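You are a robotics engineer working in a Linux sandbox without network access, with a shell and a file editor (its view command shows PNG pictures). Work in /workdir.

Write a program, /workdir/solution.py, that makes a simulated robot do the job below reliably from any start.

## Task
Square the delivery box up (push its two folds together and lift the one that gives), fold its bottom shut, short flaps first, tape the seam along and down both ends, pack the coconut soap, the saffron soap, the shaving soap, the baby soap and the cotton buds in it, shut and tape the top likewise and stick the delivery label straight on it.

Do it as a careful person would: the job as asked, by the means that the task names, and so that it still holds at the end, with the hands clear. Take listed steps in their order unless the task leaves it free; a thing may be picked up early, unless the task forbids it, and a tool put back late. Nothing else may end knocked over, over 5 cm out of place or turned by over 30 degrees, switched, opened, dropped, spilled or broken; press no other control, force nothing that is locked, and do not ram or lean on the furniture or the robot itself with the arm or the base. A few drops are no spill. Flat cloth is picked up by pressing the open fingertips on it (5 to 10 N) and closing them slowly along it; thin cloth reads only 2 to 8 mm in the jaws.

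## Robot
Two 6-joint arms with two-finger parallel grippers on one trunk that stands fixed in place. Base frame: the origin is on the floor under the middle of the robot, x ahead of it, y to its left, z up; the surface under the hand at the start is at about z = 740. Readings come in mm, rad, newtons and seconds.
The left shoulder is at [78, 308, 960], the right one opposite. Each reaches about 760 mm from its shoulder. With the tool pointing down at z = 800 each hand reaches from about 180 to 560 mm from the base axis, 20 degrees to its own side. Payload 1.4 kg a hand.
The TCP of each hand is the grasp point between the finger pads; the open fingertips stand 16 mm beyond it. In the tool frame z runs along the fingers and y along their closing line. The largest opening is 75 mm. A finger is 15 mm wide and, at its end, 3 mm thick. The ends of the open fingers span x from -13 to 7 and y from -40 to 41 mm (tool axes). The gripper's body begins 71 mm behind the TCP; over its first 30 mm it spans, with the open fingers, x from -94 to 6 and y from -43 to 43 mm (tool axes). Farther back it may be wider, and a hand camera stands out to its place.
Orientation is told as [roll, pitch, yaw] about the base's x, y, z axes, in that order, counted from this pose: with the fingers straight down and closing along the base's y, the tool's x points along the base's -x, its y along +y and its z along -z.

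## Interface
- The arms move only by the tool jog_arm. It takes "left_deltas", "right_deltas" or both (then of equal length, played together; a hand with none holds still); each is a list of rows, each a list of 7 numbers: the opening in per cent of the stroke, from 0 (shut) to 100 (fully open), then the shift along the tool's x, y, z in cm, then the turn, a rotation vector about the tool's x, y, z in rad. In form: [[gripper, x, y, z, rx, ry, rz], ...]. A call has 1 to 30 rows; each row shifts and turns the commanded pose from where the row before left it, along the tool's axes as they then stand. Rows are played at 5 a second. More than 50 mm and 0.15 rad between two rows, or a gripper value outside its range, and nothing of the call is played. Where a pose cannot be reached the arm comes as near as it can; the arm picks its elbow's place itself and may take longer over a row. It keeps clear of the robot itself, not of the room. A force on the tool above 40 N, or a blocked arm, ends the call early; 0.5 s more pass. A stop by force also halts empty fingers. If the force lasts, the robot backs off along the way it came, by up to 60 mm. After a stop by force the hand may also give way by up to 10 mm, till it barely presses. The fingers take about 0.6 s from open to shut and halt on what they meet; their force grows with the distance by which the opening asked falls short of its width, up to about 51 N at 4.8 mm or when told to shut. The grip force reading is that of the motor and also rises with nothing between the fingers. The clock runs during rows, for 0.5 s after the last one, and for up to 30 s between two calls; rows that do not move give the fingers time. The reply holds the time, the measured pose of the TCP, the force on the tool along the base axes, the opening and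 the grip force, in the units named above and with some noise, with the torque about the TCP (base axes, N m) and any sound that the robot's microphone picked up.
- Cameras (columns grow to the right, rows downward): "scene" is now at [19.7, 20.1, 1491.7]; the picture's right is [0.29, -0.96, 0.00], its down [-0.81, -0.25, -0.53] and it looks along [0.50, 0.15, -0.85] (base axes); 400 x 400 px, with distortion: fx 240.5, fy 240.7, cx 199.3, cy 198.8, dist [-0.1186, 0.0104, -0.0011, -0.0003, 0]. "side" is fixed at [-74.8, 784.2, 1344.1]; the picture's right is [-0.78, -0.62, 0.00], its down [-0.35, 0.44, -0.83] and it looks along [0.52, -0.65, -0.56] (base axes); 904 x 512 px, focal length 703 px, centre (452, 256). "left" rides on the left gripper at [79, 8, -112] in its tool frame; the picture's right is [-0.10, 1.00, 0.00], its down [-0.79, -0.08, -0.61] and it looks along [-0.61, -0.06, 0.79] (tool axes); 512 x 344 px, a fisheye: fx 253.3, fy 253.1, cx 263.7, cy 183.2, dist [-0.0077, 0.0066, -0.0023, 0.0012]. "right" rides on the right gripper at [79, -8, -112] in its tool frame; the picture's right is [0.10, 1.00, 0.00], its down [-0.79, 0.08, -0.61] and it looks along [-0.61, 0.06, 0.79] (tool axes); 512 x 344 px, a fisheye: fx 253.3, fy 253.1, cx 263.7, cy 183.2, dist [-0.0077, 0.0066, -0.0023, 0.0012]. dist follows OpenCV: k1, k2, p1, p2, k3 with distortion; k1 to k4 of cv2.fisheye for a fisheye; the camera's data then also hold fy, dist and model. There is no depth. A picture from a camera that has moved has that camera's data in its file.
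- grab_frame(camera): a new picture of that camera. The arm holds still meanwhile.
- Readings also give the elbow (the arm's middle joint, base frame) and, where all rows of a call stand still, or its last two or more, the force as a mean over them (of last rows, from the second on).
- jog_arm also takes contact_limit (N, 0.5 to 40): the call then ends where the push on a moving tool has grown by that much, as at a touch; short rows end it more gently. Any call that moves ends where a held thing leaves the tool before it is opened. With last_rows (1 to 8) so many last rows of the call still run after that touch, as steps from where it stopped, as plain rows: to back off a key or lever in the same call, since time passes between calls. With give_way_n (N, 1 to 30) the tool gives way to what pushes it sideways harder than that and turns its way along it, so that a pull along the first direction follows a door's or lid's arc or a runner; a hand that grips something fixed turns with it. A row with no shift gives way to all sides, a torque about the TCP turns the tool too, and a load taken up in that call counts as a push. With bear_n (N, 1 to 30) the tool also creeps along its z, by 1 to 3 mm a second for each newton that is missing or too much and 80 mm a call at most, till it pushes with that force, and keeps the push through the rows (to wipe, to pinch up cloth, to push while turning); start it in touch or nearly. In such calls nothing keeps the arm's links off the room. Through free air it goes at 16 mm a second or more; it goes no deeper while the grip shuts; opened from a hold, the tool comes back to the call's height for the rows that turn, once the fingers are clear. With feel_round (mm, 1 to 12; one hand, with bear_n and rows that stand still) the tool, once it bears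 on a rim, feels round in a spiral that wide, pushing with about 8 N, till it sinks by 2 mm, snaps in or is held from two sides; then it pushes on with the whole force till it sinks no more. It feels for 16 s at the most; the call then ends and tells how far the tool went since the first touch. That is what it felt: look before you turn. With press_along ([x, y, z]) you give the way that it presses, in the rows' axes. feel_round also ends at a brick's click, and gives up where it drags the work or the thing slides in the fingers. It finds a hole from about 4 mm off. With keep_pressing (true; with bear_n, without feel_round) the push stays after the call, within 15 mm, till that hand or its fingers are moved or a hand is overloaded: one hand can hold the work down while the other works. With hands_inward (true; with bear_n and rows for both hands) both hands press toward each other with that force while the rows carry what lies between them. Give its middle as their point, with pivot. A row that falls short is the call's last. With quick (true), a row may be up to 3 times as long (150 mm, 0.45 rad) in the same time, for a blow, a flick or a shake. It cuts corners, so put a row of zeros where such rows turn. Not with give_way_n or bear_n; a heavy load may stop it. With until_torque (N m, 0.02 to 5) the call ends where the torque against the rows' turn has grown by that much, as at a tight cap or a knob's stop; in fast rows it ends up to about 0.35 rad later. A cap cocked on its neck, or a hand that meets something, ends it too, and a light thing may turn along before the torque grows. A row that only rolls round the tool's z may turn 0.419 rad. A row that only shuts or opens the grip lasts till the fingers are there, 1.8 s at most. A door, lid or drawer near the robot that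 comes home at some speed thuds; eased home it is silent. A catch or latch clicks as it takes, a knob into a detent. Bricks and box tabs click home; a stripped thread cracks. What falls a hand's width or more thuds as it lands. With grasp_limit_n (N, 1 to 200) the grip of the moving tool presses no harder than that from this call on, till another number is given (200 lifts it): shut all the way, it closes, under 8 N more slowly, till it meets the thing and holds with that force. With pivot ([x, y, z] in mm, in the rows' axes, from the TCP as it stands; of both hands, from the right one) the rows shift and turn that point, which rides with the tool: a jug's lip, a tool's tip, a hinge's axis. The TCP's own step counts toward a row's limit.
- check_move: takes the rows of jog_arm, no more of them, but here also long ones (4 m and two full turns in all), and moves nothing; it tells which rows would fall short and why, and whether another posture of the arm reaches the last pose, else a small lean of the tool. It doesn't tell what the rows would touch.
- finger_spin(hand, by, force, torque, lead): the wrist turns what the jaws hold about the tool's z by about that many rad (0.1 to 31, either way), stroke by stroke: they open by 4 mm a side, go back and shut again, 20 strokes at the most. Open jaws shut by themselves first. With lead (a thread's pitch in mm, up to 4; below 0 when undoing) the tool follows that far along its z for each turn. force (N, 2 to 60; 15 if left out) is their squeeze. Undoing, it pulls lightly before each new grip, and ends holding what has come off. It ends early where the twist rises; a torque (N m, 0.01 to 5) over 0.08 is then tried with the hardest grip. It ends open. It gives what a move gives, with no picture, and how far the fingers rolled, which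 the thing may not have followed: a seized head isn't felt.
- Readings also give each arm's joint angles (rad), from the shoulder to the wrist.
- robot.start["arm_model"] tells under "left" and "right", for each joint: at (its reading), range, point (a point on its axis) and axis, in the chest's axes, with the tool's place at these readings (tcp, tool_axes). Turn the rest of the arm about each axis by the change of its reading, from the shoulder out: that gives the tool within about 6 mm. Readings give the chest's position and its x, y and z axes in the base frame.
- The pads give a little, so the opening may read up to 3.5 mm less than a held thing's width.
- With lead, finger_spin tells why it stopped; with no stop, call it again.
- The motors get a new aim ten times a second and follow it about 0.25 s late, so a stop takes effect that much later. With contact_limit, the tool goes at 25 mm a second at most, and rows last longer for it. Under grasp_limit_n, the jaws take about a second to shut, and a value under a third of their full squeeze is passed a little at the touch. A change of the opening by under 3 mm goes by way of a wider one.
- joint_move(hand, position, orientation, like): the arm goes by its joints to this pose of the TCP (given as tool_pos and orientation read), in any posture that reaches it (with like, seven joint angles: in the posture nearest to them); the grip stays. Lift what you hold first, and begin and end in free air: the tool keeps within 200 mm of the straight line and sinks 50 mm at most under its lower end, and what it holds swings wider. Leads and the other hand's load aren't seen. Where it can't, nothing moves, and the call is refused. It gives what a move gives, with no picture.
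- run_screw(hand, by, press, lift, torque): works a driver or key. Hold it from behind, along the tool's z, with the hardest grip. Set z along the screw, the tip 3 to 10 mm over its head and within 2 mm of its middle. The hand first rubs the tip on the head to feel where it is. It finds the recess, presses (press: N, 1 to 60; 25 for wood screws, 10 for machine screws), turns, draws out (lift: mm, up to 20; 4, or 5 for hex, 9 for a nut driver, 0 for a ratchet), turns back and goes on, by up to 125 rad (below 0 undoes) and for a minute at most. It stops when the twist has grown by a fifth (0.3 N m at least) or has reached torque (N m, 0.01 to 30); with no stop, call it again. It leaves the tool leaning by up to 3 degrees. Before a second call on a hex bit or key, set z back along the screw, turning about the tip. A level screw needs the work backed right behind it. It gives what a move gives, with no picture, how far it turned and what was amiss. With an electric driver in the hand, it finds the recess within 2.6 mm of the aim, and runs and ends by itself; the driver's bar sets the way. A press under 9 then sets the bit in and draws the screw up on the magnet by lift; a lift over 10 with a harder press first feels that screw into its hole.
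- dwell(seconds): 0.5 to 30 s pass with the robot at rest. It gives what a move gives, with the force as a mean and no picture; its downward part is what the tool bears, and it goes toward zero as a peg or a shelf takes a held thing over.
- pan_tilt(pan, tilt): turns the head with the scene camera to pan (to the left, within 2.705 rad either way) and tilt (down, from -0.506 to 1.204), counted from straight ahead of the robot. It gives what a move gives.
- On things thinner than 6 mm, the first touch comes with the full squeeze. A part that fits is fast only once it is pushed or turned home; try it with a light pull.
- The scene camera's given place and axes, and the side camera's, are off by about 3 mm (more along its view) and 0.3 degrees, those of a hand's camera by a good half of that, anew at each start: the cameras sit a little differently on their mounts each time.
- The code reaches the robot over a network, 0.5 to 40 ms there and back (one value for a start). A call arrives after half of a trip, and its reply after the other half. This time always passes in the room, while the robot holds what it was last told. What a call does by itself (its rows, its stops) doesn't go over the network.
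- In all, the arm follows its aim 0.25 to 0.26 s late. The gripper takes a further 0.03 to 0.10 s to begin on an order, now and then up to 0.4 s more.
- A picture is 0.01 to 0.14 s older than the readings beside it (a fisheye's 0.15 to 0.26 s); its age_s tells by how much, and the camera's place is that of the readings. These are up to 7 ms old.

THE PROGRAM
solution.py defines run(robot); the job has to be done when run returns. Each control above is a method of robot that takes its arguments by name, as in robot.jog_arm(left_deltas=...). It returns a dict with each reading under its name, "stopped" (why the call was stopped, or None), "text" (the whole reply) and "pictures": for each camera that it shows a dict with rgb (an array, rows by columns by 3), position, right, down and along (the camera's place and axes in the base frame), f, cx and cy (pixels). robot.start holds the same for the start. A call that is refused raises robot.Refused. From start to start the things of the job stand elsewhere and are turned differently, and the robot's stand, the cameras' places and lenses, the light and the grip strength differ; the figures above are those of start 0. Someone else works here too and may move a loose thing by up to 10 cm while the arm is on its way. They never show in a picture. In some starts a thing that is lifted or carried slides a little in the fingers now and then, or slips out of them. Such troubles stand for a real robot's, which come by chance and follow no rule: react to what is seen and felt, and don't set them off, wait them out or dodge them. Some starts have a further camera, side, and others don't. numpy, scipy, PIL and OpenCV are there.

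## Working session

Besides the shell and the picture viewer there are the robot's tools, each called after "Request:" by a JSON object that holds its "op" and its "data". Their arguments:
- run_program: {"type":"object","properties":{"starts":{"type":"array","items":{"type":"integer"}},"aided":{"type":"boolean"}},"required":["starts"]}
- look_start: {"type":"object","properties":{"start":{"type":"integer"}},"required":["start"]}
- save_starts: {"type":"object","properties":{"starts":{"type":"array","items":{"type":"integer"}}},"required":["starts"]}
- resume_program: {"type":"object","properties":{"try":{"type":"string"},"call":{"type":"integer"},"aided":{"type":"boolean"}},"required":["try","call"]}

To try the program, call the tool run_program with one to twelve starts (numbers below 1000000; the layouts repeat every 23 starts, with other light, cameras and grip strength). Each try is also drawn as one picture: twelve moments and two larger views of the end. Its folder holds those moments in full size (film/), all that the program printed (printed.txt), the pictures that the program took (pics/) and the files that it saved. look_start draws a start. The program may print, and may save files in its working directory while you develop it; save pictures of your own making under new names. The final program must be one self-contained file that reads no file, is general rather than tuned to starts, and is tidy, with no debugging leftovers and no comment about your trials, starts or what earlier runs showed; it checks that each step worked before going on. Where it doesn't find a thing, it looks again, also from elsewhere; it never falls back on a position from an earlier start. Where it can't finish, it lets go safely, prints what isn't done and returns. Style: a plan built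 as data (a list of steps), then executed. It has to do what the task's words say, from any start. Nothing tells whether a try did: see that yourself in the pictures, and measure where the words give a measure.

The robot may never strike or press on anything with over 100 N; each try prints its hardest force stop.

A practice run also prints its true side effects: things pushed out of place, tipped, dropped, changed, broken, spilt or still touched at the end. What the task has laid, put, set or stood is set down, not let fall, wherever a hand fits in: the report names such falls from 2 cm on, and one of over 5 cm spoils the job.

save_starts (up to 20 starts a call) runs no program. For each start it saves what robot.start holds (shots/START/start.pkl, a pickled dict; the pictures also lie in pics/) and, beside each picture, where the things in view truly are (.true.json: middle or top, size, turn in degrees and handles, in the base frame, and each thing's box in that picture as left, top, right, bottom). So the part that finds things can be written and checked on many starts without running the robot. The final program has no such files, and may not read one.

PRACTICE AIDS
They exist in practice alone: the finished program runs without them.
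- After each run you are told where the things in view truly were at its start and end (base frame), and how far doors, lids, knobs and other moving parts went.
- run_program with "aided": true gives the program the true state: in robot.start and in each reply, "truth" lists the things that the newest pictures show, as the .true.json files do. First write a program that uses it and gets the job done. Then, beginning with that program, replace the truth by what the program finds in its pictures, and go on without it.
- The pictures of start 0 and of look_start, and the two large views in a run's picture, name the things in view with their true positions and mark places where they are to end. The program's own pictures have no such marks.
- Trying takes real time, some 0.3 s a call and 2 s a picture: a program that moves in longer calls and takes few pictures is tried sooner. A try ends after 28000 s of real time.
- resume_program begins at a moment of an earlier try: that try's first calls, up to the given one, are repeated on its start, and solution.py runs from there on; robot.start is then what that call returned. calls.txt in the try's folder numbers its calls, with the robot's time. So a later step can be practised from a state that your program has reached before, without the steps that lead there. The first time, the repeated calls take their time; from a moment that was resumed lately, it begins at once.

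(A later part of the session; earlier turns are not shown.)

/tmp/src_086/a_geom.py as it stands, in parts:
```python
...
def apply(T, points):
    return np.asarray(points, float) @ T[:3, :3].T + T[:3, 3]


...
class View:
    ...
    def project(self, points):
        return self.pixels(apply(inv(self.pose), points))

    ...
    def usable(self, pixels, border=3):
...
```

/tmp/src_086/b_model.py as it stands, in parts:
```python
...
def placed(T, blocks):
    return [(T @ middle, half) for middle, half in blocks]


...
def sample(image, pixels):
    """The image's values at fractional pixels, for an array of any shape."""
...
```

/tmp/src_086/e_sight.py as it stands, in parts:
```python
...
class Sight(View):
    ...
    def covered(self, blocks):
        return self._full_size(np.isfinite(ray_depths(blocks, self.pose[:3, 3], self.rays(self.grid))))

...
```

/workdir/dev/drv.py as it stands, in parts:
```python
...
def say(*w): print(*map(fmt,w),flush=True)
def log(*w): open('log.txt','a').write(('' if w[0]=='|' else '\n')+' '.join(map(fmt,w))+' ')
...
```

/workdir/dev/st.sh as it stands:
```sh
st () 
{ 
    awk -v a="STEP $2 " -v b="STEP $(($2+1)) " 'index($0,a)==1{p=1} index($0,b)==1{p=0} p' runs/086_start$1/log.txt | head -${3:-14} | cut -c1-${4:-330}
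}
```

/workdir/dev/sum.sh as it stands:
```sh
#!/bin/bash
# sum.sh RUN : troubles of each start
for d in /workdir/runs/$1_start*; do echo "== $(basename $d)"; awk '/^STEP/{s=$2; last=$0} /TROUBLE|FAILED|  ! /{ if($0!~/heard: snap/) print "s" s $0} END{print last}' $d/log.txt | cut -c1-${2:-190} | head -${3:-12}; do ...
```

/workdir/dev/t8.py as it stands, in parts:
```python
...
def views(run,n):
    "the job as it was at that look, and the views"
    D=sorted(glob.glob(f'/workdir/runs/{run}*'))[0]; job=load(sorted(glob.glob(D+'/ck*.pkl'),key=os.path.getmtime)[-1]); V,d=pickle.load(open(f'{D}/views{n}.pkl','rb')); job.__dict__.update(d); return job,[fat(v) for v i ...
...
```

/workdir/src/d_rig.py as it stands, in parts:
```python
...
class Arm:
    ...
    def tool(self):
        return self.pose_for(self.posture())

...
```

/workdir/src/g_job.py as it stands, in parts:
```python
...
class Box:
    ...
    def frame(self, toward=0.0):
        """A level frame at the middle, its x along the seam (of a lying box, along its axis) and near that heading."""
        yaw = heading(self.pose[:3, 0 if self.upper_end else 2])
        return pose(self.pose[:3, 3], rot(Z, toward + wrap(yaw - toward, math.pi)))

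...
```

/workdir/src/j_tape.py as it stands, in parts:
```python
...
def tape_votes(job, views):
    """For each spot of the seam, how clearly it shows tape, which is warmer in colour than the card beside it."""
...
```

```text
truly, at the start (base frame, mm): delivery box middle [510.0, 200.0, 742.0], turned -90.0 degrees; coconut soap middle [381.0, 387.0, 766.0], turned -164.0 degrees; delivery box inside top [465.0, 200.0, 813.0], turned -90.0 degrees; saffron soap middle [682.0, 191.0, 766.0], turned 144.0 degrees; shaving soap middle [601.0, 343.0, 760.0], turned 98.0 degrees; baby soap middle [486.0, 488.0, 764.0], turned 4.0 degrees; cotton buds middle [653.0, 465.0, 762.0], turned 56.0 degrees; delivery label middle [413.0, -135.0, 815.0], turned -90.0 degrees; delivery box back bottom flap middle [424.0, 60.0, 751.0], turned to 0.0 degrees (shut 90.0, open 0.0); label feeder middle [451.0, -135.0, 777.0], turned -90.0 degrees; delivery box left bottom flap middle [428.0, 230.0, 748.0], turned to 0.0 degrees (shut 90.0, open 0.0); delivery box back wall middle [510.0, 60.0, 751.0], turned to 178.0 degrees (shut 90.0, open 0.0); delivery box front bottom flap middle [424.0, 200.0, 742.0], turned to 0.0 degrees (shut 90.0, open 0.0); delivery box left wall middle [510.0, 230.0, 748.0], turned to 2.0 degrees (shut 90.0, open 0.0); delivery box back top flap middle [596.0, 60.0, 751.0], turned to 0.0 degrees (shut 90.0, open 0.0); delivery box left top flap middle [592.0, 230.0, 748.0], turned to 0.0 degrees (shut 90.0, open 0.0)
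truly, at the end (base frame, mm): delivery box middle [416.0, 256.0, 742.0], turned -86.0 degrees; coconut soap middle [365.0, 444.0, 766.0], turned -96.0 degrees; delivery box inside top [372.0, 253.0, 813.0], turned -86.0 degrees; saffron soap middle [682.0, 191.0, 766.0], turned 144.0 degrees; shaving soap middle [598.0, 357.0, 760.0], turned 80.0 degrees; baby soap middle [486.0, 488.0, 764.0], turned 4.0 degrees; cotton buds middle [653.0, 465.0, 762.0], turned 56.0 degrees; delivery label middle [413.0, -135.0, 815.0], turned -90.0 degrees; delivery box left wall middle [414.0, 286.0, 748.0], turned to 2.0 degrees (shut 90.0, open 0.0); delivery box right wall middle [428.0, 86.0, 744.0], turned to 2.0 degrees (shut 90.0, open 0.0); delivery box left top flap middle [496.0, 292.0, 748.0], turned to -0.0 degrees (shut 90.0, open 0.0); delivery box left bottom flap middle [332.0, 281.0, 748.0], turned to 0.0 degrees (shut 90.0, open 0.0); delivery box back wall middle [426.0, 117.0, 751.0], turned to 178.0 degrees (shut 90.0, open 0.0); delivery box right top flap middle [510.0, 92.0, 744.0], turned to -0.0 degrees (shut 90.0, open 0.0); delivery box right bottom flap middle [346.0, 81.0, 744.0], turned to 0.0 degrees (shut 90.0, open 0.0); label feeder middle [451.0, -135.0, 777.0], turned -90.0 degrees
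truly, parts that move: delivery box back bottom flap turns from 90 (shut) to 0 (open) degrees: 0 at the start, 0 to 0 on the way, 0 at the end; delivery box left bottom flap turns from 90 (shut) to 0 (open) degrees: 0 at the start, 0 to 0 on the way, 0 at the end; delivery box back wall turns from 90 (shut) to 0 (open) degrees: 178 at the start, 178 to 178 on the way, 178 at the end; delivery box front bottom flap turns from 90 (shut) to 0 (open) degrees: 0 at the start, 0 to 0.1 on the way, 0.1 at the end; delivery box left wall turns from 90 (shut) to 0 (open) degrees: 2 at the start, 2 to 2 on the way, 2 at the end; delivery box back top flap turns from 90 (shut) to 0 (open) degrees: 0 at the start, 0 to 0.5 on the way, 0.5 at the end; delivery box left top flap turns from 90 (shut) to 0 (open) degrees: 0 at the start, 0 to 0 on the way, -0 at the end; delivery box front top flap turns from 90 (shut) to 0 (open) degrees: 0 at the start, 0 to 0 on the way, 0 at the end
FAILED step 3 call 216:

start 4: the program ran to its end; ended at 1827 s after 1059 calls; force stops 0; side effects: none; picture: runs/092_start4/film.png
truly, at the start (base frame, mm): delivery box middle [410.0, 200.0, 742.0], turned -90.0 degrees; coconut soap middle [316.0, 441.0, 766.0], turned 145.0 degrees; delivery box inside top [365.0, 200.0, 813.0], turned -90.0 degrees; saffron soap middle [543.0, 493.0, 766.0], turned 148.0 degrees; shaving soap middle [514.0, 339.0, 760.0], turned 90.0 degrees; baby soap middle [582.0, 207.0, 764.0], turned 98.0 degrees; cotton buds middle [578.0, 395.0, 762.0], turned -89.0 degrees; delivery label middle [313.0, -135.0, 815.0], turned -90.0 degrees; delivery box back bottom flap middle [324.0, 60.0, 751.0], turned to 0.0 degrees (shut 90.0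, open 0.0); label feeder middle [351.0, -135.0, 777.0], turned -90.0 degrees; delivery box back wall middle [410.0, 60.0, 751.0], turned to 178.0 degrees (shut 90.0, open 0.0); delivery box front bottom flap middle [324.0, 200.0, 742.0], turned to 0.0 degrees (shut 90.0, open 0.0); delivery box left bottom flap middle [328.0, 230.0, 748.0], turned to 0.0 degrees (shut 90.0, open 0.0); delivery box back top flap middle [496.0, 60.0, 751.0], turned to 0.0 degrees (shut 90.0, open 0.0); delivery box left wall middle [410.0, 230.0, 748.0], turned to 2.0 degrees (shut 90.0, open 0.0); display hook middle [352.0, 542.0, 751.0], turned -87.0 degrees
truly, at the end (base frame, mm): delivery box middle [398.0, 64.0, 792.0], turned -178.0 degrees; coconut soap middle [344.0, 86.0, 773.0], turned 179.0 degrees; delivery box inside top [395.0, 136.0, 748.0], turned -178.0 degrees; saffron soap middle [343.0, 186.0, 773.0], turned -178.0 degrees; shaving soap middle [437.0, 162.0, 767.0], turned 4.0 degrees; baby soap middle [340.0, 133.0, 771.0], turned 1.0 degrees; cotton buds middle [444.0, 110.0, 769.0], turned -179.0 degrees; delivery label middle [397.0, 98.0, 845.0], turned -86.0 degrees; display hook middle [352.0, 542.0, 751.0], turned -87.0 degrees; display hook middle [352.0, 603.0, 751.0], turned -92.0 degrees; pink face cloth middle [381.0, -421.0, 760.0], its own corners [[315.0, -353.0, 748.0], [306.0, -480.0, 744.0], [458.0, -497.0, 745.0], [459.0, -319.0, 743.0]], 33% lying open; display hook middle [352.0, 659.0, 751.0], turned -88.0 degrees; red price ticket middle [465.0, 535.0, 755.0], turned -87.0 degrees; thumb nut middle [465.0, 605.0, 747.0], turned -90.0 degrees; square upright middle [555.0, 575.0, 828.0], turned -90.0 degrees; thumb nut middle [465.0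, 660.0, 747.0], turned -90.0 degrees
truly, parts that move: delivery box back bottom flap turns from 90 (shut) to 0 (open) degrees: 0 at the start, 0 to 90.3 on the way, 90 at the end; delivery box back wall turns from 90 (shut) to 0 (open) degrees: 178 at the start, 45 to 178 on the way, 90.8 at the end; delivery box front bottom flap turns from 90 (shut) to 0 (open) degrees: 0 at the start, -2 to 90.3 on the way, 90 at the end; delivery box left bottom flap turns from 90 (shut) to 0 (open) degrees: 0 at the start, 0 to 144.4 on the way, 89.7 at the end; delivery box back top flap turns from 90 (shut) to 0 (open) degrees: 0 at the start, 0 to 90.3 on the way, 89.8 at the end; delivery box left wall turns from 90 (shut) to 0 (open) degrees: 2 at the start, 2 to 135 on the way, 89.2 at the end; delivery box left top flap turns from 90 (shut) to 0 (open) degrees: 0 at the start, 0 to 130.8 on the way, 90 at the end; delivery box front top flap turns from 90 (shut) to 0 (open) degrees: 0 at the start, -1.6 to 90.3 on the way, 90.3 at the end
done 1059 1827

start 10: the program ran to its end; ended at 1707 s after 975 calls; force stops 0; side effects: order gun is still touched; picture: runs/092_start10/film.png
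truly, at the start (base frame, mm): delivery box middle [402.0, 87.0, 742.0], turned -91.0 degrees; coconut soap middle [417.0, 260.0, 766.0], turned 170.0 degrees; delivery box inside top [357.0, 88.0, 813.0], turned -91.0 degrees; saffron soap middle [532.0, 393.0, 766.0], turned 111.0 degrees; shaving soap middle [291.0, 264.0, 760.0], turned 147.0 degrees; baby soap middle [511.0, 242.0, 764.0], turned -62.0 degrees; cotton buds middle [576.0, 264.0, 762.0], turned -91.0 degrees; delivery label middle [309.0, -257.0, 815.0], turned -101.0 degrees; delivery box back bottom flap middle [313.0, -51.0, 751.0], turned to 0.0 degrees (shut 90.0, open 0.0); delivery box front bottom flap middle [316.0, 89.0, 742.0], turned to 0.0 degrees (shut 90.0, open 0.0); delivery box back wall middle [399.0, -53.0, 751.0], turned to 178.0 degrees (shut 90.0, open 0.0); delivery box left bottom flap middle [320.0, 119.0, 748.0], turned to 0.0 degrees (shut 90.0, open 0.0); delivery box left wall middle [403.0, 117.0, 748.0], turned to 2.0 degrees (shut 90.0, open 0.0); delivery box back top flap middle [485.0, -55.0, 751.0], turned to 0.0 degrees (shut 90.0, open 0.0); label feeder middle [346.0, -264.0, 777.0], turned -101.0 degrees; delivery box front top flap middle [488.0, 85.0, 742.0], turned to 0.0 degrees (shut 90.0, open 0.0)
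truly, at the end (base frame, mm): delivery box middle [407.0, -1.0, 792.0], turned -180.0 degrees; coconut soap middle [458.0, 118.0, 773.0], turned -5.0 degrees; delivery box inside top [406.0, 71.0, 748.0], turned -180.0 degrees; saffron soap middle [457.0, 21.0, 773.0], turned 1.0 degrees; shaving soap middle [361.0, 44.0, 767.0], turned 180.0 degrees; baby soap middle [457.0, 76.0, 771.0], turned 178.0 degrees; cotton buds middle [357.0, 95.0, 769.0], turned -1.0 degrees; delivery label middle [309.0, -257.0, 815.0], turned -101.0 degrees; delivery box left wall middle [507.0, 72.0, 792.0], turned to 89.4 degrees (shut 90.0, open 0.0); delivery box left top flap middle [472.0, 71.0, 839.0], turned to 89.7 degrees (shut 90.0, open 0.0); red tape gun middle [219.0, 63.0, 920.0], turned -1.0 degrees; delivery box left bottom flap middle [472.0, 71.0, 745.0], turned to 89.7 degrees (shut 90.0, open 0.0); delivery box front top flap middle [406.0, 35.0, 843.0], turned to 89.9 degrees (shut 90.0, open 0.0); delivery box back top flap middle [404.0, 107.0, 844.0], turned to 89.2 degrees (shut 90.0, open 0.0); delivery box back wall middle [404.0, 143.0, 792.0], turned to 90.6 degrees (shut 90.0, open 0.0); delivery box front bottom flap middle [406.0, 35.0, 742.0], turned to 90.0 degrees (shut 90.0, open 0.0)
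truly, parts that move: delivery box back bottom flap turns from 90 (shut) to 0 (open) degrees: 0 at the start, 0 to 90.3 on the way, 90 at the end; delivery box front bottom flap turns from 90 (shut) to 0 (open) degrees: 0 at the start, -1.5 to 90.3 on the way, 90 at the end; delivery box back wall turns from 90 (shut) to 0 (open) degrees: 178 at the start, 45 to 178 on the way, 90.6 at the end; delivery box left bottom flap turns from 90 (shut) to 0 (open) degrees: 0 at the start, 0 to 143.7 on the way, 89.7 at the end; delivery box left wall turns from 90 (shut) to 0 (open) degrees: 2 at the start, 2 to 135 on the way, 89.4 at the end; delivery box back top flap turns from 90 (shut) to 0 (open) degrees: 0 at the start, -1.1 to 90.3 on the way, 89.2 at the end; delivery box front top flap turns from 90 (shut) to 0 (open) degrees: 0 at the start, -1.4 to 90.3 on the way, 89.9 at the end; delivery box left top flap turns from 90 (shut) to 0 (open) degrees: 0 at the start, 0 to 123.1 on the way, 89.7 at the end
FAILED step 24 call 975:
```

```bash
cd /workdir; sed -i 's/086_start/${R:-092}_start/' dev/st.sh; dev/sum.sh 092 175 9
```

```text
== 092_start10
s23   840 TROUBLE the seam still shows bare tape_seam:349 
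s24   876 TROUBLE too little tape came off on the box's end tape_near_end:359 tape_wall:265 
s24   909 TROUBLE too little tape came off on the box's end tape_near_end:359 tape_wall:265 
s24   942 TROUBLE too little tape came off on the box's end tape_near_end:359 tape_wall:265 
s24   975 TROUBLE too little tape came off on the box's end tape_near_end:359 tape_wall:265 
s24FAILED step 24 call 975: Trouble("too little tape came off on the box's end") attempt:235 tape_near_end:359 tape_wall:265 
STEP 24 call 854 t 1463: tape the top seam down its near end 
== 092_start13
s7   264 TROUBLE the tape gun's handle does not sit square in the fingers tape_far_end:311 ready_to_tape:278 take_gun:150 
STEP 30 call 1052 t 1796: end 
== 092_start15
s3  ! 149 jog_arm stopped in row 6 (right hand): the arm was blocked (hand on something outside); the commanded pose is now the measured one [-0.08 0.01 0.02 0.12 -0.33 -0.09]
s3   151 TROUBLE stopped in row 6 (right hand): the arm was blocked (hand on something outside); the commanded pose is now the measured one square_box:135 square_up:98 follow:
s3  ! 171 jog_arm stopped in row 6 (right hand): the arm was blocked (hand on something outside); the commanded pose is now the measured one [-0.07 0.01 0.02 0.12 -0.32 -0.09]
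s3   173 TROUBLE stopped in row 6 (right hand): the arm was blocked (hand on something outside); the commanded pose is now the measured one square_box:135 square_up:98 follow:
s3  ! 192 jog_arm stopped in row 6 (right hand): the arm was blocked (hand on something outside); the commanded pose is now the measured one [-0.08 0.01 0.02 0.12 -0.32 -0.09]
s3   194 TROUBLE stopped in row 6 (right hand): the arm was blocked (hand on something outside); the commanded pose is now the measured one square_box:135 square_up:98 follow:
s3  ! 214 jog_arm stopped in row 6 (right hand): the arm was blocked (hand on something outside); the commanded pose is now the measured one [-0.07 0.01 0.02 0.11 -0.33 -0.09]
s3   216 TROUBLE stopped in row 6 (right hand): the arm was blocked (hand on something outside); the commanded pose is now the measured one square_box:135 square_up:98 follow:
s3FAILED step 3 call 216: Stopped('stopped in row 6 (right hand): the arm was blocked (hand on something outside); the commanded pose is now the measured one') attempt:235 squ
== 092_start16
s7   274 TROUBLE the tape gun's handle does not sit square in the fingers tape_far_end:311 ready_to_tape:278 take_gun:150 
s7   297 TROUBLE the tape gun's handle does not sit square in the fingers tape_far_end:311 ready_to_tape:278 take_gun:150 
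STEP 30 call 1050 t 1841: end 
== 092_start18
s9   420 TROUBLE the seam still shows bare tape_seam:349 
s10   457 TROUBLE too little tape came off on the box's end tape_near_end:359 tape_wall:265 
s10   522 TROUBLE too little tape came off on the box's end tape_near_end:359 tape_wall:265 
s10   556 TROUBLE too little tape came off on the box's end tape_near_end:359 tape_wall:265 
s10   565 TROUBLE the right hand cannot reach its goal tape_near_end:354 ready_to_tape:281 travel:338 
s10FAILED step 10 call 565: Trouble('the right hand cannot reach its goal') attempt:235 tape_near_end:354 ready_to_tape:281 travel:338 
STEP 10 call 434 t 766: tape the bottom seam down its near end 
== 092_start2
STEP 30 call 899 t 1610: end 
== 092_start3
STEP 30 call 938 t 1647: end 
== 092_start4
s15   456 TROUBLE the fingers missed the shaving soap pack:323 lift_packet:141 
s15   491 TROUBLE the fingers missed the shaving soap pack:323 lift_packet:141 
s15   533 TROUBLE the fingers missed the shaving soap pack:323 lift_packet:141 
s17  ! 713 jog_arm stopped in row 1 (left hand): the held thing left the tool; the commanded pose is now the measured one [-0.60 -0.58 0.47 0.23 -0.21 -3.4] 
s17   714 TROUBLE stopped in row 1 (left hand): the held thing left the tool; the commanded pose is now the measured one pack:324 travel:348 follow:214 play:188 
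STEP 30 call 1059 t 1827: end 
== 092_start5
s21   778 TROUBLE too little tape came off on the box's end tape_far_end:315 tape_wall:265 
s27  ! 905 jog_arm stopped in row 1 (left hand): the force on the tool passed its limit at 40 N (the readings are from after the stop); the commanded pose is now the measured 
s27   906 TROUBLE stopped in row 1 (left hand): the force on the tool passed its limit at 40 N (the readings are from after the stop); the commanded pose is now the measured o
STEP 30 call 954 t 1715: end 
== 092_start6
s2  ! 103 jog_arm stopped in row 7 (left hand): the held thing left the tool; the commanded pose is now the measured one [0.00 -0.00 -0.01 0.02 -0.00 0.00] 
s2   104 TROUBLE stopped in row 7 (left hand): the held thing left the tool; the commanded pose is now the measured one make_room:120 move_packet:172 lift_packet:143 follow:21
s2   172 TROUBLE the right hand cannot reach [ 758. -105.  775.] make_room:121 draw_gun_near:111 slide_gun:91 reach_for_gun:117 reach_for:78 arrive:224 follow:209 order:113 
s2   190 TROUBLE something holds a hand back make_room:121 draw_gun_near:111 slide_gun:91 reach_for_gun:117 reach_for:78 arrive:227 
s2   211 TROUBLE the right hand cannot reach [ 784. -124.  775.] make_room:121 draw_gun_near:111 slide_gun:91 reach_for_gun:117 reach_for:78 arrive:224 follow:209 order:113 
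s2FAILED step 2 call 211: Trouble('the right hand cannot reach [ 784. -124.  775.]') attempt:235 make_room:121 draw_gun_near:111 slide_gun:91 reach_for_gun:117 reach_for:78 ar
STEP 2 call 63 t 122: make room 
== 092_start7
s24   885 TROUBLE too little tape came off on the box's end tape_near_end:359 tape_wall:265 
s24  ! 905 jog_arm stopped in row 1 (right hand): the arm was blocked; the commanded pose is now the measured one [-0.01 -0.02 0.01 0.02 -0.00 -0.01] [0.02 -0.05 -0.05 -0.20 -
s24   907 TROUBLE stopped in row 1 (right hand): the arm was blocked; the commanded pose is now the measured one tape_near_end:359 tape_wall:254 arrive:230 feel:219 follow:214
s24   940 TROUBLE too little tape came off on the box's end tape_near_end:359 tape_wall:265 
s24   973 TROUBLE too little tape came off on the box's end tape_near_end:359 tape_wall:265 
s24FAILED step 24 call 973: Trouble("too little tape came off on the box's end") attempt:235 tape_near_end:359 tape_wall:265 
STEP 24 call 863 t 1494: tape the top seam down its near end 
== 092_start9
s9  ! 401 jog_arm stopped in row 13 (right hand): the arm was blocked; the commanded pose is now the measured one [0.00 -0.04 -0.06 -0.21 -0.00 -0.07] 
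s9   402 TROUBLE stopped in row 13 (right hand): the arm was blocked; the commanded pose is now the measured one tape_seam:348 roll_along:246 follow:214 play:188 
s10  ! 421 jog_arm stopped in row 12 (right hand): the arm was blocked; the commanded pose is now the measured one [-0.00 -0.01 0.02 -0.01 0.00 -0.00] [-0.00 -0.04 -0.04 -0.23
s10   423 TROUBLE stopped in row 12 (right hand): the arm was blocked; the commanded pose is now the measured one tape_near_end:357 travel:348 follow:214 play:188 
s10  ! 437 jog_arm stopped in row 12 (right hand): the arm was blocked; the commanded pose is now the measured one [-0.01 0.02 -0.02 0.00 0.01 0.00] [-0.00 -0.05 -0.04 -0.23 0
s10   439 TROUBLE stopped in row 12 (right hand): the arm was blocked; the commanded pose is now the measured one tape_near_end:357 travel:348 follow:214 play:188 
s10  ! 453 jog_arm stopped in row 12 (right hand): the arm was blocked; the commanded pose is now the measured one [-0.00 0.00 0.01 -0.02 0.00 -0.00] [0.01 -0.04 -0.04 -0.23 -
s10   455 TROUBLE stopped in row 12 (right hand): the arm was blocked; the commanded pose is now the measured one tape_near_end:357 travel:348 follow:214 play:188 
s10  ! 456 jog_arm stopped in row 1 (right hand): the arm was blocked; the commanded pose is now the measured one [0.00 -0.00 0.00 0.00 -0.00 0.00] [0.00 -0.03 -0.04 -0.19 -0.
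```

```bash
cd /workdir; for s in 10 13 16 18 2 3 4 5 7 9; do echo -n "$s: "; awk '/^STEP/{s=$2} {n=gsub(/\| wall /,"@"); if(n){ if(s!=ls) printf " s%s:", s; ls=s; m=split($0,a,"@"); for(i=2;i<=m;i++) printf "%s", substr(a[i],1,1)}}' runs/092_start$s/log.txt; echo; done; . dev/st.sh; st 10 22 8 260; st 10 23 30 260; st 10 24 7 200
```

```text
10:  s7:221 s10:3 s21:3 s24:111111111111
13:  s7:221 s10:3 s21:212 s24:3
16:  s7:212 s10:3 s21:222 s24:3
18:  s7:222 s10:000000000
2:  s7:222 s10:13 s21:112 s24:223
3:  s7:222 s10:3 s21:112 s24:3
4:  s7:222 s10:3 s21:222 s24:003
5:  s7:112 s10:3 s21:111211 s24:3
7:  s7:212 s10:3 s21:122 s24:111111000
9:  s7:222
STEP 22 call 699 t 1278: tape the top flaps shut 
   703 box 0.85 [7 -1 -2 90] | err [3 0 0] f=53 r=87 b=53 c=89 
   703 hold gun 0.42 [-0.11 0.14 0.45] [0.42 -0.51 0.04] [0.37 -0.01 0.13] 
   703 helper 24 [-65 -8.3 33] 
   710 flaps held [6.5 -0.85 4.1] [1.3 -0.72 -16] [0.00 0.06 0.05 0.12 -0.03 -0.00] | 93:1 | 92:1 | 90:1 | 81:2 | 70:2 | 65:2 | 62:2 | 53:3 | 46:3 | 43:3 | 34:4 | 33:4 | 24:4 | 22:5 
   cpu 4.8 
STEP 23 call 731 t 1320: tape the top seam all along 
   735 box 0.87 [0 0 1 90] | err [2 -1 0] f=90 r=90 b=90 l=90 c=89 
   735 hold gun 0.52 [0.38 0.38 -0.57] [0.47 0.04 0.29] [0.42 0.51 0.59] 
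   735 tape [2.0 0.99 1.00 1.00 1.00 3.0 -3.1 -3.8 -3.8 -3.8 -3.8 -3.8] | -7:1 | -8:1 | -18:2 | -23:2 | -30:3 | -34:3 | -42:3 | -48:4 | -52:4 | -60:4 | -65:5 | -70:5 | -77:5 | -83:6 | -88:6 
   760 box 0.87 [1 0 0 90] | err [2 -1 0] f=90 r=90 b=90 l=90 c=89 
   760 hold gun 0.30 [0.11 -0.45 -0.24] [-0.53 0.07 -0.16] [-1.1 -0.16 0.35] 
   760 tape [2.0 2.0 2.0 1.9 1.5 -0.99 -2.0 -2.0 -2.0 -2.0 -1.00 -0.84] 
  ! 761 jog_arm ['heard: snap'] [0.00 -0.01 -0.04 -0.08 -0.00 -0.00] | 10:1 | 9:1 | -1:2 | -7:2 | -11:2 | -22:3 | -26:3 | -28:3 | -37:4 | -40:4 | -48:5 | -56:5 | -59:5 | -65:5 | -71:6 | -76:6 | -81:6 | -88:7 
   788 box 0.87 [0 0 0 90] | err [2 -1 0] f=90 r=90 b=90 l=90 c=89 
   788 hold gun 0.30 [0.14 -0.28 0.20] [-0.31 -0.11 -0.34] [-0.34 -0.04 -0.13] 
   788 tape [2.0 2.0 2.0 1.9 1.5 -1.1 -2.0 -2.0 -2.0 -2.0 -1.00 -0.79] 
  ! 789 jog_arm ['heard: snap'] [0.00 -0.01 -0.04 -0.09 0.00 0.00] | 9:1 | 8:1 | 4:2 | -8:2 | -11:2 | -19:3 | -26:3 | -31:4 | -35:4 | -43:4 | -47:4 | -55:5 | -59:5 | -64:6 | -72:6 | -76:6 | -82:7 | -88:7 
   816 box 0.87 [0 0 0 90] | err [2 -1 0] f=90 r=90 b=90 l=90 c=89 
   816 hold gun 0.20 [-0.63 -0.17 -5.4] [-0.30 -4.1 -0.17] [-0.41 -0.12 -0.12] 
   816 tape [2.0 2.0 2.0 1.9 1.5 -1.1 -2.0 -2.0 -2.0 -2.0 -1.00 -0.78] 
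  ! 817 jog_arm ['heard: snap'] [0.01 -0.00 -0.04 -0.10 -0.00 0.01] | 9:1 | 9:1 | 5:1 | -11:2 | -13:3 | -19:3 | -23:3 | -30:4 | -37:4 | -42:4 | -49:5 | -53:5 | -60:5 | -64:6 | -70:6 | -77:6 | -81:6 | -88:7 
   840 TROUBLE the seam still shows bare tape_seam:349 
  ! 842 jog_arm ['heard: snap'] [0.00 0.00 0.01 -0.01 -0.00 -0.01] [0.00 -0.01 -0.02 -0.02 0.05 0.06] 
   847 box 0.75 [-1 1 0 90] | err [1 -1 0] f=90 r=90 b=90 l=90 c=89 
   854 box 0.91 [0 0 0 90] | err [1 0 0] f=90 r=90 b=90 l=90 c=89 
   854 hold gun 0.51 [-0.36 -0.02 -0.44] [0.07 -0.59 -0.26] [0.17 0.05 0.23] 
   854 tape [0.99 2.0 4.0 4.0 4.0 3.8 2.7 2.0 2.0 1.7 1.0 0.53] 
   cpu 15 
STEP 24 call 854 t 1463: tape the top seam down its near end 
   858 box 0.91 [0 0 0 90] | err [1 0 0] f=90 r=90 b=90 l=90 c=89 
   858 hold gun 0.50 [0.03 0.01 0.10] [0.11 -0.06 -0.10] [0.16 0.04 0.22] 
   858 helper 10 [15 55 -29] | wall 1 
  ! 869 jog_arm ['heard: snap, rip'] [-0.00 0.02 0.02 0.03 0.01 0.00] [-0.01 -0.01 -0.04 -0.11 -0.03 -0.06] | wall 1 
  ! 875 jog_arm ['heard: snap, rip, rip, rip, snap, rip'] [-0.00 0.00 -0.00 0.00 0.00 0.00] [0.01 -0.02 -0.02 -0.10 -0.01 -0.03] | wall 1 
   876 TROUBLE too little tape came off on the box's end tape_near_end:359 tape_wall:265 
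```

```bash
cd /workdir; . dev/st.sh; f(){ st $1 $2 ${3:-30} 300 | sed -E 's/\[(-?[0-9.]+ ){5}-?[0-9.]+\]//g' | grep -v "close look" | cut -c1-200; }; f 7 24 9; f 4 24; f 2 24; f 5 21 9; echo; f 18 8;  f 18 9 40 | grep -v hold; f 18 10 22
```

```text
STEP 24 call 863 t 1494: tape the top seam down its near end 
   867 box 0.81 [0 0 0 89] | err [3 0 0] f=90 r=90 b=90 l=90 c=89 
   867 hold gun 0.30 [-0.53 -0.51 -2.5] [-0.96 -1.7 0.37] [-0.84 0.32 -0.37] 
   867 helper 26 [34 7.5 -28] | wall 1 
  ! 878 jog_arm ['heard: snap, rip']   | wall 1 
  ! 884 jog_arm ['heard: snap, rip, rip, rip, snap, rip']   | wall 1 
   885 TROUBLE too little tape came off on the box's end tape_near_end:359 tape_wall:265 
  ! 888 jog_arm ['heard: snap']   
   893 box 0.66 [-2 0 1 89] | err [3 -1 0] f=90 r=90 b=90 l=90 c=89 
STEP 24 call 981 t 1669: tape the top seam down its near end 
   985 box 0.79 [0 0 0 90] | err [2 1 0] f=90 r=90 b=90 l=90 c=89 
   985 hold gun 0.48 [0.24 -0.15 -0.31] [-0.49 0.19 0.33] [-0.47 0.33 -0.10] 
   985 helper 35 [15 43 25] | wall 0 | wall 0 | wall 3 
   cpu 3.9 
STEP 24 call 822 t 1446: tape the top seam down its near end 
   826 box 0.82 [0 0 0 90] | err [3 0 0] r=90 b=90 
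   826 hold gun 0.43 [0.24 0.01 -0.60] [-0.03 0.15 0.22] [-0.28 0.46 0.24] 
   826 helper 26 [15 43 25] | wall 2 | wall 2 | wall 3 
   cpu 4.0 
STEP 21 call 739 t 1313: tape the top seam down its far end 
   739 gun lean 5.9 2.0 
   753 gun gap 22 
   760 box 0.87 [-1 0 0 89] | err [-1 -1 0] f=53 r=87 b=52 l=87 c=90 
   760 hold gun 0.49 [-1.8 -0.15 0.61] [-0.38 -0.78 -1.1] [0.26 0.45 0.47] 
   760 helper 25 [-6.4 30 41] | wall 1 

STEP 8 call 320 t 622: tape the bottom flaps shut 
   324 box 0.88 [3 -12 1 88] | err [0 1 1] f=53 r=89 b=53 l=89 c=87 
   324 hold gun 0.67 [-0.32 -0.21 1.9] [0.29 0.23 -1.2] [0.31 1.2 -0.68] 
   324 helper 38 [-65 -5.6 42] 
   331 flaps held [1.6 -2.9 1.1] [-0.36 0.50 -13]  | 90:1 | 89:1 | 89:1 | 81:2 | 73:2 | 67:2 | 57:3 | 55:3 | 48:4 | 41:4 | 36:4 | 28:5 
   cpu 3.9 
STEP 9 call 350 t 660: tape the bottom seam all along 
   354 box 0.88 [0 0 0 88] | err [2 1 1] f=90 r=90 b=90 l=90 c=87 
   354 tape [2.0 2.0 2.0 2.0 3.0 -1.8 -3.7 -3.7 -3.8 -3.7 -3.8 -3.8] | 6:1 | 5:1 | 4:1 | -3:2 | -14:2 | -22:3 | -24:3 | -31:3 | -35:3 | -43:4 | -50:4 | -54:5 | -61:5 | -64:5 | -73:6 | -80:6 | -81:6 | 
   382 box 0.73 [0 0 0 88] | err [3 1 1] f=90 r=90 b=90 l=90 c=87 
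   382 tape [2.0 2.0 2.0 2.0 2.0 2.0 1.9 1.1 -0.72 -1.4 -1.5 1.00] | -42:1 | -43:1 | -49:1 | -55:2 | -62:2 | -67:2 | -74:3 
   399 box 0.87 [0 0 0 88] | err [3 1 1] f=90 r=90 b=90 l=90 c=87 
   399 tape [2.0 2.0 2.0 2.0 2.0 2.0 1.9 0.85 -0.92 -1.4 2.8 2.0] | -43:1 | -44:1 | -46:1 | -53:2 
   413 box 0.88 [0 0 0 88] | err [3 1 1] f=90 r=90 b=90 l=90 c=87 
   413 tape [2.0 2.0 2.0 2.0 2.0 2.0 1.8 0.70 -0.36 2.9 1.7 3.3] | -42:1 
   420 TROUBLE the seam still shows bare tape_seam:349 
  ! 422 jog_arm ['heard: snap']   
   427 box 0.78 [-1 0 1 86] | err [2 0 1] f=90 r=90 b=90 l=90 c=87 
   434 box 0.92 [-1 -1 -1 86] | err [-3 0 1] f=90 r=90 b=90 l=90 c=87 
   434 tape [2.0 4.0 4.0 4.0 4.0 4.0 4.0 4.0 4.0 4.0 4.0 4.0] 
   cpu 16 
STEP 10 call 434 t 766: tape the bottom seam down its near end 
   438 box 0.93 [0 0 0 86] | err [-3 0 1] f=90 r=90 b=90 l=90 c=87 
   438 hold gun 0.59 [0.15 0.03 -0.19] [-0.27 0.05 0.10] [-0.05 0.82 -0.05] 
   438 helper 8.6 [15 55 -30] | wall 0 | wall 0 | wall 0 
   457 TROUBLE too little tape came off on the box's end tape_near_end:359 tape_wall:265 
   466 box 0.75 [0 -12 10 87] | err [1 1 1] f=90 r=90 b=90 l=90 c=87 
   473 box 0.93 [2 0 1 87] | err [3 -1 1] f=90 r=90 b=90 l=90 c=87 
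   473 hold gun 0.42 [-1.8 -0.19 -0.42] [0.18 7.0 0.52] [0.21 0.62 0.56] 
   483 gun lean 5.2 22 
   497 gun gap 22 
   504 box 0.92 [-2 -1 0 87] | err [1 -1 1] f=90 b=90 l=90 c=87 
   504 hold gun 0.34 [0.69 -0.28 0.23] [-0.37 3.7 -1.3] [-0.01 -0.04 -0.19] 
   504 helper 9.2 [15 55 -30] | wall 0 | wall 0 | wall 0 
   522 TROUBLE too little tape came off on the box's end tape_near_end:359 tape_wall:265 
   531 box 0.67 [6 -12 8 86] | err [2 0 1] f=90 b=90 l=90 c=87 
   538 box 0.90 [-1 0 0 86] | err [0 -2 1] f=90 b=90 l=90 c=87 
   538 hold gun 0.30 [0.04 -0.15 -1.1] [-0.18 9.5 -0.82] [0.06 -0.24 -0.15] 
   538 helper 10 [15 55 -30] | wall 0 | wall 0 | wall 0 
```

```bash
cd /workdir; cat > /tmp/a.py <<'EOF'
from t8 import *
rows=[]
for run,n in (('092_start10',760),('092_start18',382)):
    job,V=views(run,n); job.note=lambda *a:say(*a); ims=[]
    for v in V:
        tape_votes(job,[v]); p=v.project(apply(job.box.frame(),[[(x,y,LID) for y in (-42,-11,11,42)] for x in SEAM_SPOTS])).reshape(-1,2)
        c=p.mean(0); s=330/(1.7*np.ptp(p,axis=0).max()); M=np.array([[s,0,165-s*c[0]],[0,s,165-s*c[1]]]); im=cv2.warpAffine(v.rgb,M,(330,330),flags=cv2.INTER_CUBIC)
        for q,u in zip(p,v.usable(p)): cv2.circle(im,tuple((M@np.r_[q,1]).round().astype(int).tolist()),1,(0,255,0) if u else (255,0,0),-1)
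        ims.append(im)
    rows.append(np.hstack(ims))
cv2.imwrite('view/a.jpg',np.vstack(rows)[...,::-1])
EOF
dev/py /tmp/a.py; sed -n 1,75p src/e_sight.py
```

```text
tape [0.00 0.00 0.00 0.00 0.00 0.00 0.00 0.00 0.00 0.00 0.00 0.00]
tape [2.0 2.0 2.0 1.9 1.4 -1.3 -2.0 -2.0 -2.0 -2.0 -1.00 -0.89]
tape [0.00 0.00 0.00 0.00 0.00 0.00 0.00 0.00 0.00 0.00 0.00 0.00]
tape [0.00 0.00 0.00 0.00 0.00 0.00 0.00 0.00 0.00 0.00 0.00 0.00]
tape [2.0 2.0 2.0 2.0 2.0 2.0 1.9 1.0 -0.83 -1.5 -1.5 1.00]
tape [0.00 0.00 0.00 0.00 0.00 0.00 0.00 0.00 0.00 0.00 0.00 0.00]
from d_rig import *

# ----------------------------------------------------------------------------------------------
# Finding shapes in pictures
# ----------------------------------------------------------------------------------------------

# Ranges of warmth, greenness and lightness (logarithmic), counted from the bench's own colour.
COLOURS = {
    "bench": ((-0.07, 0.065), (-0.04, 0.04), (-0.85, 0.4)),
    "card": ((0.42, 1.5), (-0.03, 0.22), (-1.5, 0.5)),
    "white": ((0.13, 0.42), (-0.045, 0.05), (-0.35, 1.2)),
    "red": ((0.55, 2.0), (-0.8, -0.1), (-1.5, 0.4)),
    "charcoal": ((0.055, 0.28), (-0.045, 0.045), (-1.7, -0.27)),
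    "blue": ((-0.5, -0.075), (-0.04, 0.07), (-0.9, 0.7)),
    "green": ((-0.12, 0.4), (0.17, 0.7), (-1.2, 0.4)),
}
SOFT_EDGE = vec(0.05, 0.03, 0.14)
CAMERA_MOUNT = {hand: pose((79, 8 * s, -112), tool_axes((-0.61, -0.06 * s, 0.79), (-0.79, -0.08 * s, -0.61)))
                for hand, s in SIDE.items()}


class Sight(View):
    """A view with its colours, and with the parts that the robot itself hides."""

    def __init__(self, data, rig, camera, bench=None):
        super().__init__(data)
        self.camera, self.likenesses = camera, {}
        if camera in SIDE:
            arm = rig.arms[camera]
            self.angles, self.mount = arm.posture() - arm.zeros, inv(arm.reading) @ self.pose
            self.pose = arm.tool() @ self.mount @ arm.camera_seat
        self.grid = np.dstack(np.meshgrid(np.arange(1.5, self.width, 4), np.arange(1.5, self.height, 4)))
        eye, rays = self.pose[:3, 3], self.rays(self.grid)
        palms = [block(arm.tool(), (-94, -46, -100), (6, 46, -61)) for arm in rig.arms.values()]
        hidden = np.isfinite(ray_depths(FIXED["trunk"] + palms, eye, rays))
        for hand, arm in rig.arms.items():
            centres, radii = arm.body(arm.posture(), arm.gap, bare=True)
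            ways = centres[0] - eye
            square = (ways ** 2).sum(1) - (radii + (2 if hand == camera else 8)) ** 2
            seen = np.linalg.norm(ways, axis=1) > 55
            hidden |= (rays @ ways[seen].T > np.sqrt(square[seen])).any(-1)
        self.hidden = self._full_size(hidden)
        light = np.log(cv2.GaussianBlur(self.rgb.astype(np.float32), (0, 0), 0.8) + 10)
        red, green, blue = light[..., 0], light[..., 1], light[..., 2]
        tints = np.dstack([red - blue, green - (red + blue) / 2, light.mean(2)])
        ahead = np.abs(self.on_level(self.grid, TABLE)[..., :2] - (520, 100)) < (330, 520)
        self.bench = self._bench_colour(sample(tints, self.grid)[ahead.all(-1) & self.usable(self.grid)], bench)
        self.tints = tints - self.bench.astype(np.float32)

    @staticmethod
    def _bench_colour(tints, known):
        """The commonest colour among the bluest pixels, or near the colour known from before."""
        colour = np.median(tints[tints[:, 0] <= np.percentile(tints[:, 0], 20)], 0) if known is None else known
        for _ in range(4):
            near = (np.abs(tints - colour) < (0.1, 0.06, 0.45)).all(1)
            if near.sum() > 150:
                colour = np.median(tints[near], 0)
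        return colour

    def _full_size(self, coarse):
        return cv2.resize(coarse.astype(np.float32), (self.width, self.height)) > 0.1

    def covered(self, blocks):
        return self._full_size(np.isfinite(ray_depths(blocks, self.pose[:3, 3], self.rays(self.grid))))

    def likeness(self, colour):
        """How much each pixel looks like the colour, from 0 to 1."""
        if colour not in self.likenesses:
            low, high = np.transpose(COLOURS[colour])
            depth = np.minimum(self.tints - low, high - self.tints) / SOFT_EDGE
            self.likenesses[colour] = np.clip(depth.min(-1) + 0.5, 0, 1).astype(np.float32)
        return self.likenesses[colour]

    def edges(self, outline, colour, reach):
        """Keeps the outline's points that have an edge of the colour within reach, and moves them onto it."""
```

View /workdir/view/a.jpg

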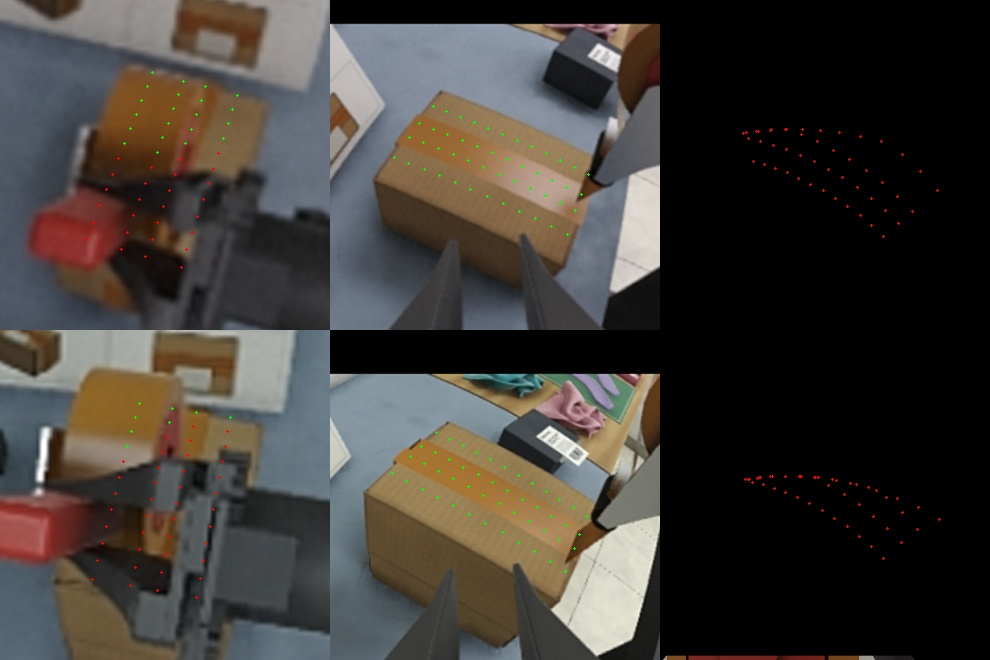

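```bash
cd /workdir; cat > /tmp/a.py <<'EOF'
from t8 import *
import re
B,T=[],[]
for d in sorted(glob.glob('runs/092_*')+glob.glob('runs/086_*')):
    step=None
    for l in open(d+'/log.txt'):
        if l.startswith('STEP'): step=int(l.split()[1]); k=0
        m=re.match(r'\s+(\d+) tape \[',l)
        if m:
            k+=1
            if k>2: continue
            job,V=views(d[5:],int(m[1])); gun=placed(job.arms["right"].tool()@inv(job.held["right"][1]),KINDS["gun"].solid)
            pts=apply(job.box.frame(),[[(x,y,LID) for y in (-42,-11,11,42)] for x in SEAM_SPOTS])
            for v in V:
                p=v.project(pts); sh=v.usable(p)&(sample(v.covered([(M,h+10) for M,h in gun]).astype(np.float32),p)<.5); t=sample(cv2.blur(v.tints,(3,3)),p)
                if not sh[:,::3].any(): continue
                t=t-np.median(t[:,::3][sh[:,::3]],0)
                for i in range(12):
                    for j in (1,2):
                        if sh[i,j]:
                            if k==1 and i>=7: B.append(np.r_[t[i,j],i])
                            elif k==2 or i<4: T.append(np.r_[t[i,j],i])
B,T=np.array(B),np.array(T); np.set_printoptions(precision=2,suppress=True)
print(len(B),len(T)); q=[0,1,5,50,95,99,100]
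for n,A in (('bare',B),('tape',T)): print(n); print(np.percentile(A[:,:3],q,axis=0).T)
for w in ((1,0,0),(1,0,1),(1,0,1.5),(1,-3,1),(1,-5,1),(0.5,-5,0.5),(0,-5,0)):
    print(w,np.percentile(B[:,:3]@w,q[3:]),np.percentile(T[:,:3]@w,q[:4]))
EOF
dev/py /tmp/a.py
```

```text
499 760
bare
[[-0.05 -0.04 -0.03 -0.01  0.02  0.03  0.04]
 [-0.02 -0.02 -0.01 -0.    0.01  0.01  0.01]
 [-0.18 -0.09 -0.06  0.    0.04  0.06  0.07]]
tape
[[-0.34 -0.09  0.33  0.52  0.73  0.83  1.  ]
 [-0.09 -0.05 -0.    0.07  0.12  0.16  0.19]
 [-0.85 -0.6  -0.33 -0.2  -0.09  0.22  0.43]]
(1, 0, 0) [-0.01  0.02  0.03  0.04] [-0.34 -0.09  0.33  0.52]
(1, 0, 1) [-0.    0.02  0.04  0.05] [-0.32  0.06  0.14  0.32]
(1, 0, 1.5) [-0.    0.04  0.06  0.08] [-0.74 -0.13  0.01  0.22]
(1, -3, 1) [-0.    0.03  0.05  0.05] [-0.35 -0.09 -0.01  0.11]
(1, -5, 1) [0.   0.04 0.06 0.08] [-0.53 -0.36 -0.27 -0.04]
(0.5, -5, 0.5) [0.01 0.05 0.06 0.08] [-0.75 -0.57 -0.43 -0.19]
(0, -5, 0) [0.01 0.06 0.08 0.12] [-0.97 -0.81 -0.59 -0.35]
```

```bash
cd /workdir; . dev/st.sh; f(){ st $1 $2 ${3:-30} 330 | cut -c1-${4:-200}; }; f 15 1; f 15 3 12 ; echo; f 9 1 2; f 9 9 9 | tail -5 | cut -c1-150; grep -n "^ *40[01] \|^ *42[01] " runs/092_start9/calls.txt | cut -c1-200; echo; f 13 7 9; f 16 7 22 | grep -v "close look"; f 16 21 9| grep -v "close look"
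```

```text
STEP 1 call 64 t 132: choose where to work 
   64 station taping 13 [425 107 0.09] 
   64 station folding 15 [400 79 90] 
   64 station packing 13 [422 103 73] 
   64 station laying 14 [410 86 -0.16] 
   64 station squaring -1.3 [419 195 2.4] 
   cpu 9.1 
STEP 3 call 126 t 245: square the box up 
   132 box 0.99 [-10 4 -5 2] | err [0 -1 0] c=2 
   142 box 0.97 [3 0 1 2] | err [0 1 0] c=2 
   148 squeeze 0.00 ([-0.38 -2.3 0.32] [0.87 -2.1 -0.66]) 
  ! 149 jog_arm stopped in row 6 (right hand): the arm was blocked (hand on something outside); the commanded pose is now the measured one [-0.08 0.01 0.02 0.12 -0.33 -0.09] [0.09 -0.02 -0.04 -0.22 0.
   151 TROUBLE stopped in row 6 (right hand): the arm was blocked (hand on something outside); the commanded pose is now the measured one square_box:135 square_up:98 follow:214 play:188 
   159 box 0.97 [1 -1 0 2] | err [0 1 0] c=2 
   164 box 0.96 [0 -1 0 2] | err [0 0 0] c=2 
   170 squeeze 0.00 ([0.64 -3.0 -0.11] [0.88 -2.7 0.80]) 
  ! 171 jog_arm stopped in row 6 (right hand): the arm was blocked (hand on something outside); the commanded pose is now the measured one [-0.07 0.01 0.02 0.12 -0.32 -0.09] [0.09 -0.02 -0.04 -0.23 0.
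   173 TROUBLE stopped in row 6 (right hand): the arm was blocked (hand on something outside); the commanded pose is now the measured one square_box:135 square_up:98 follow:214 play:188 
   181 box 0.96 [1 -1 0 2] | err [0 1 0] c=2 

STEP 1 call 63 t 120: choose where to work 
   63 station taping 6.7 [425 68 -5.1] 
  ! 401 jog_arm stopped in row 13 (right hand): the arm was blocked; the commanded pose is now the measured one [0.00 -0.04 -0.06 -0.21 -0.00 -0.07] 
   402 TROUBLE stopped in row 13 (right hand): the arm was blocked; the commanded pose is now the measured one tape_seam:348 roll_along:246 follow:214
  ! 405 jog_arm ['heard: snap'] [0.01 -0.01 -0.00 0.03 -0.00 0.01] [-0.01 -0.01 -0.02 -0.01 0.08 0.03] 
   409 box 0.64 [-1 0 0 88] | err [3 -1 1] f=90 r=90 b=90 l=90 c=87 
   416 box 0.88 [1 0 0 88] | err [3 -1 1] f=90 r=90 b=90 l=90 c=87 
400:400 741.0 s jog_arm
401:401 744.7 s jog_arm
420:420 776.2 s grab_frame
421:421 783.9 s jog_arm

STEP 7 call 250 t 501: tape the bottom seam down its far end 
   250 gun lean 5.0 30 
   254 close look gun 0.84 (2.0 0.00) | err [0 3] 1 
   258 close look gun 0.86 (0.54 0.00) | err [-1 3] 1 
   263 close look gun 0.58 (1.2 0.00) | err [0 3] 1 
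   264 gun gap 34 
   264 TROUBLE the tape gun's handle does not sit square in the fingers tape_far_end:311 ready_to_tape:278 take_gun:150 
   273 box 0.91 [-1 -1 0 89 53 87 52 87] | err [-1 0 1] f=53 r=88 b=53 l=88 c=89 
   273 gun lean 5.0 28 
STEP 7 call 259 t 536: tape the bottom seam down its far end 
   259 gun lean 4.9 30 
   274 gun gap 35 
   274 TROUBLE the tape gun's handle does not sit square in the fingers tape_far_end:311 ready_to_tape:278 take_gun:150 
   283 box 0.88 [0 0 0 90 52 87 53 87] | err [-1 -1 1] f=53 r=87 b=53 l=87 c=90 
   283 gun lean 5.0 28 
   297 gun gap 34 
   297 TROUBLE the tape gun's handle does not sit square in the fingers tape_far_end:311 ready_to_tape:278 take_gun:150 
   306 box 0.89 [0 0 0 90 52 87 53 87] | err [-1 -1 1] f=53 r=87 b=53 l=87 c=90 
   306 rest 2.5 [-84 -19 6.3 20] 
   306 slide 5.3 [-20 36 2.9 -0.11 0.22 0.00] 
   329 gun lean 5.3 20 
STEP 21 call 858 t 1520: tape the top seam down its far end 
   858 gun lean 5.3 20 
   872 gun gap 22 
   879 box 0.91 [-1 0 0 89] | err [0 -1 0] f=53 r=87 b=53 l=87 c=89 
   879 hold gun 0.58 [2.8 -0.54 -0.40] [-1.2 3.5 -0.61] [-0.11 0.69 -0.43] 
   879 helper 33 [-19 42 -83] 
```

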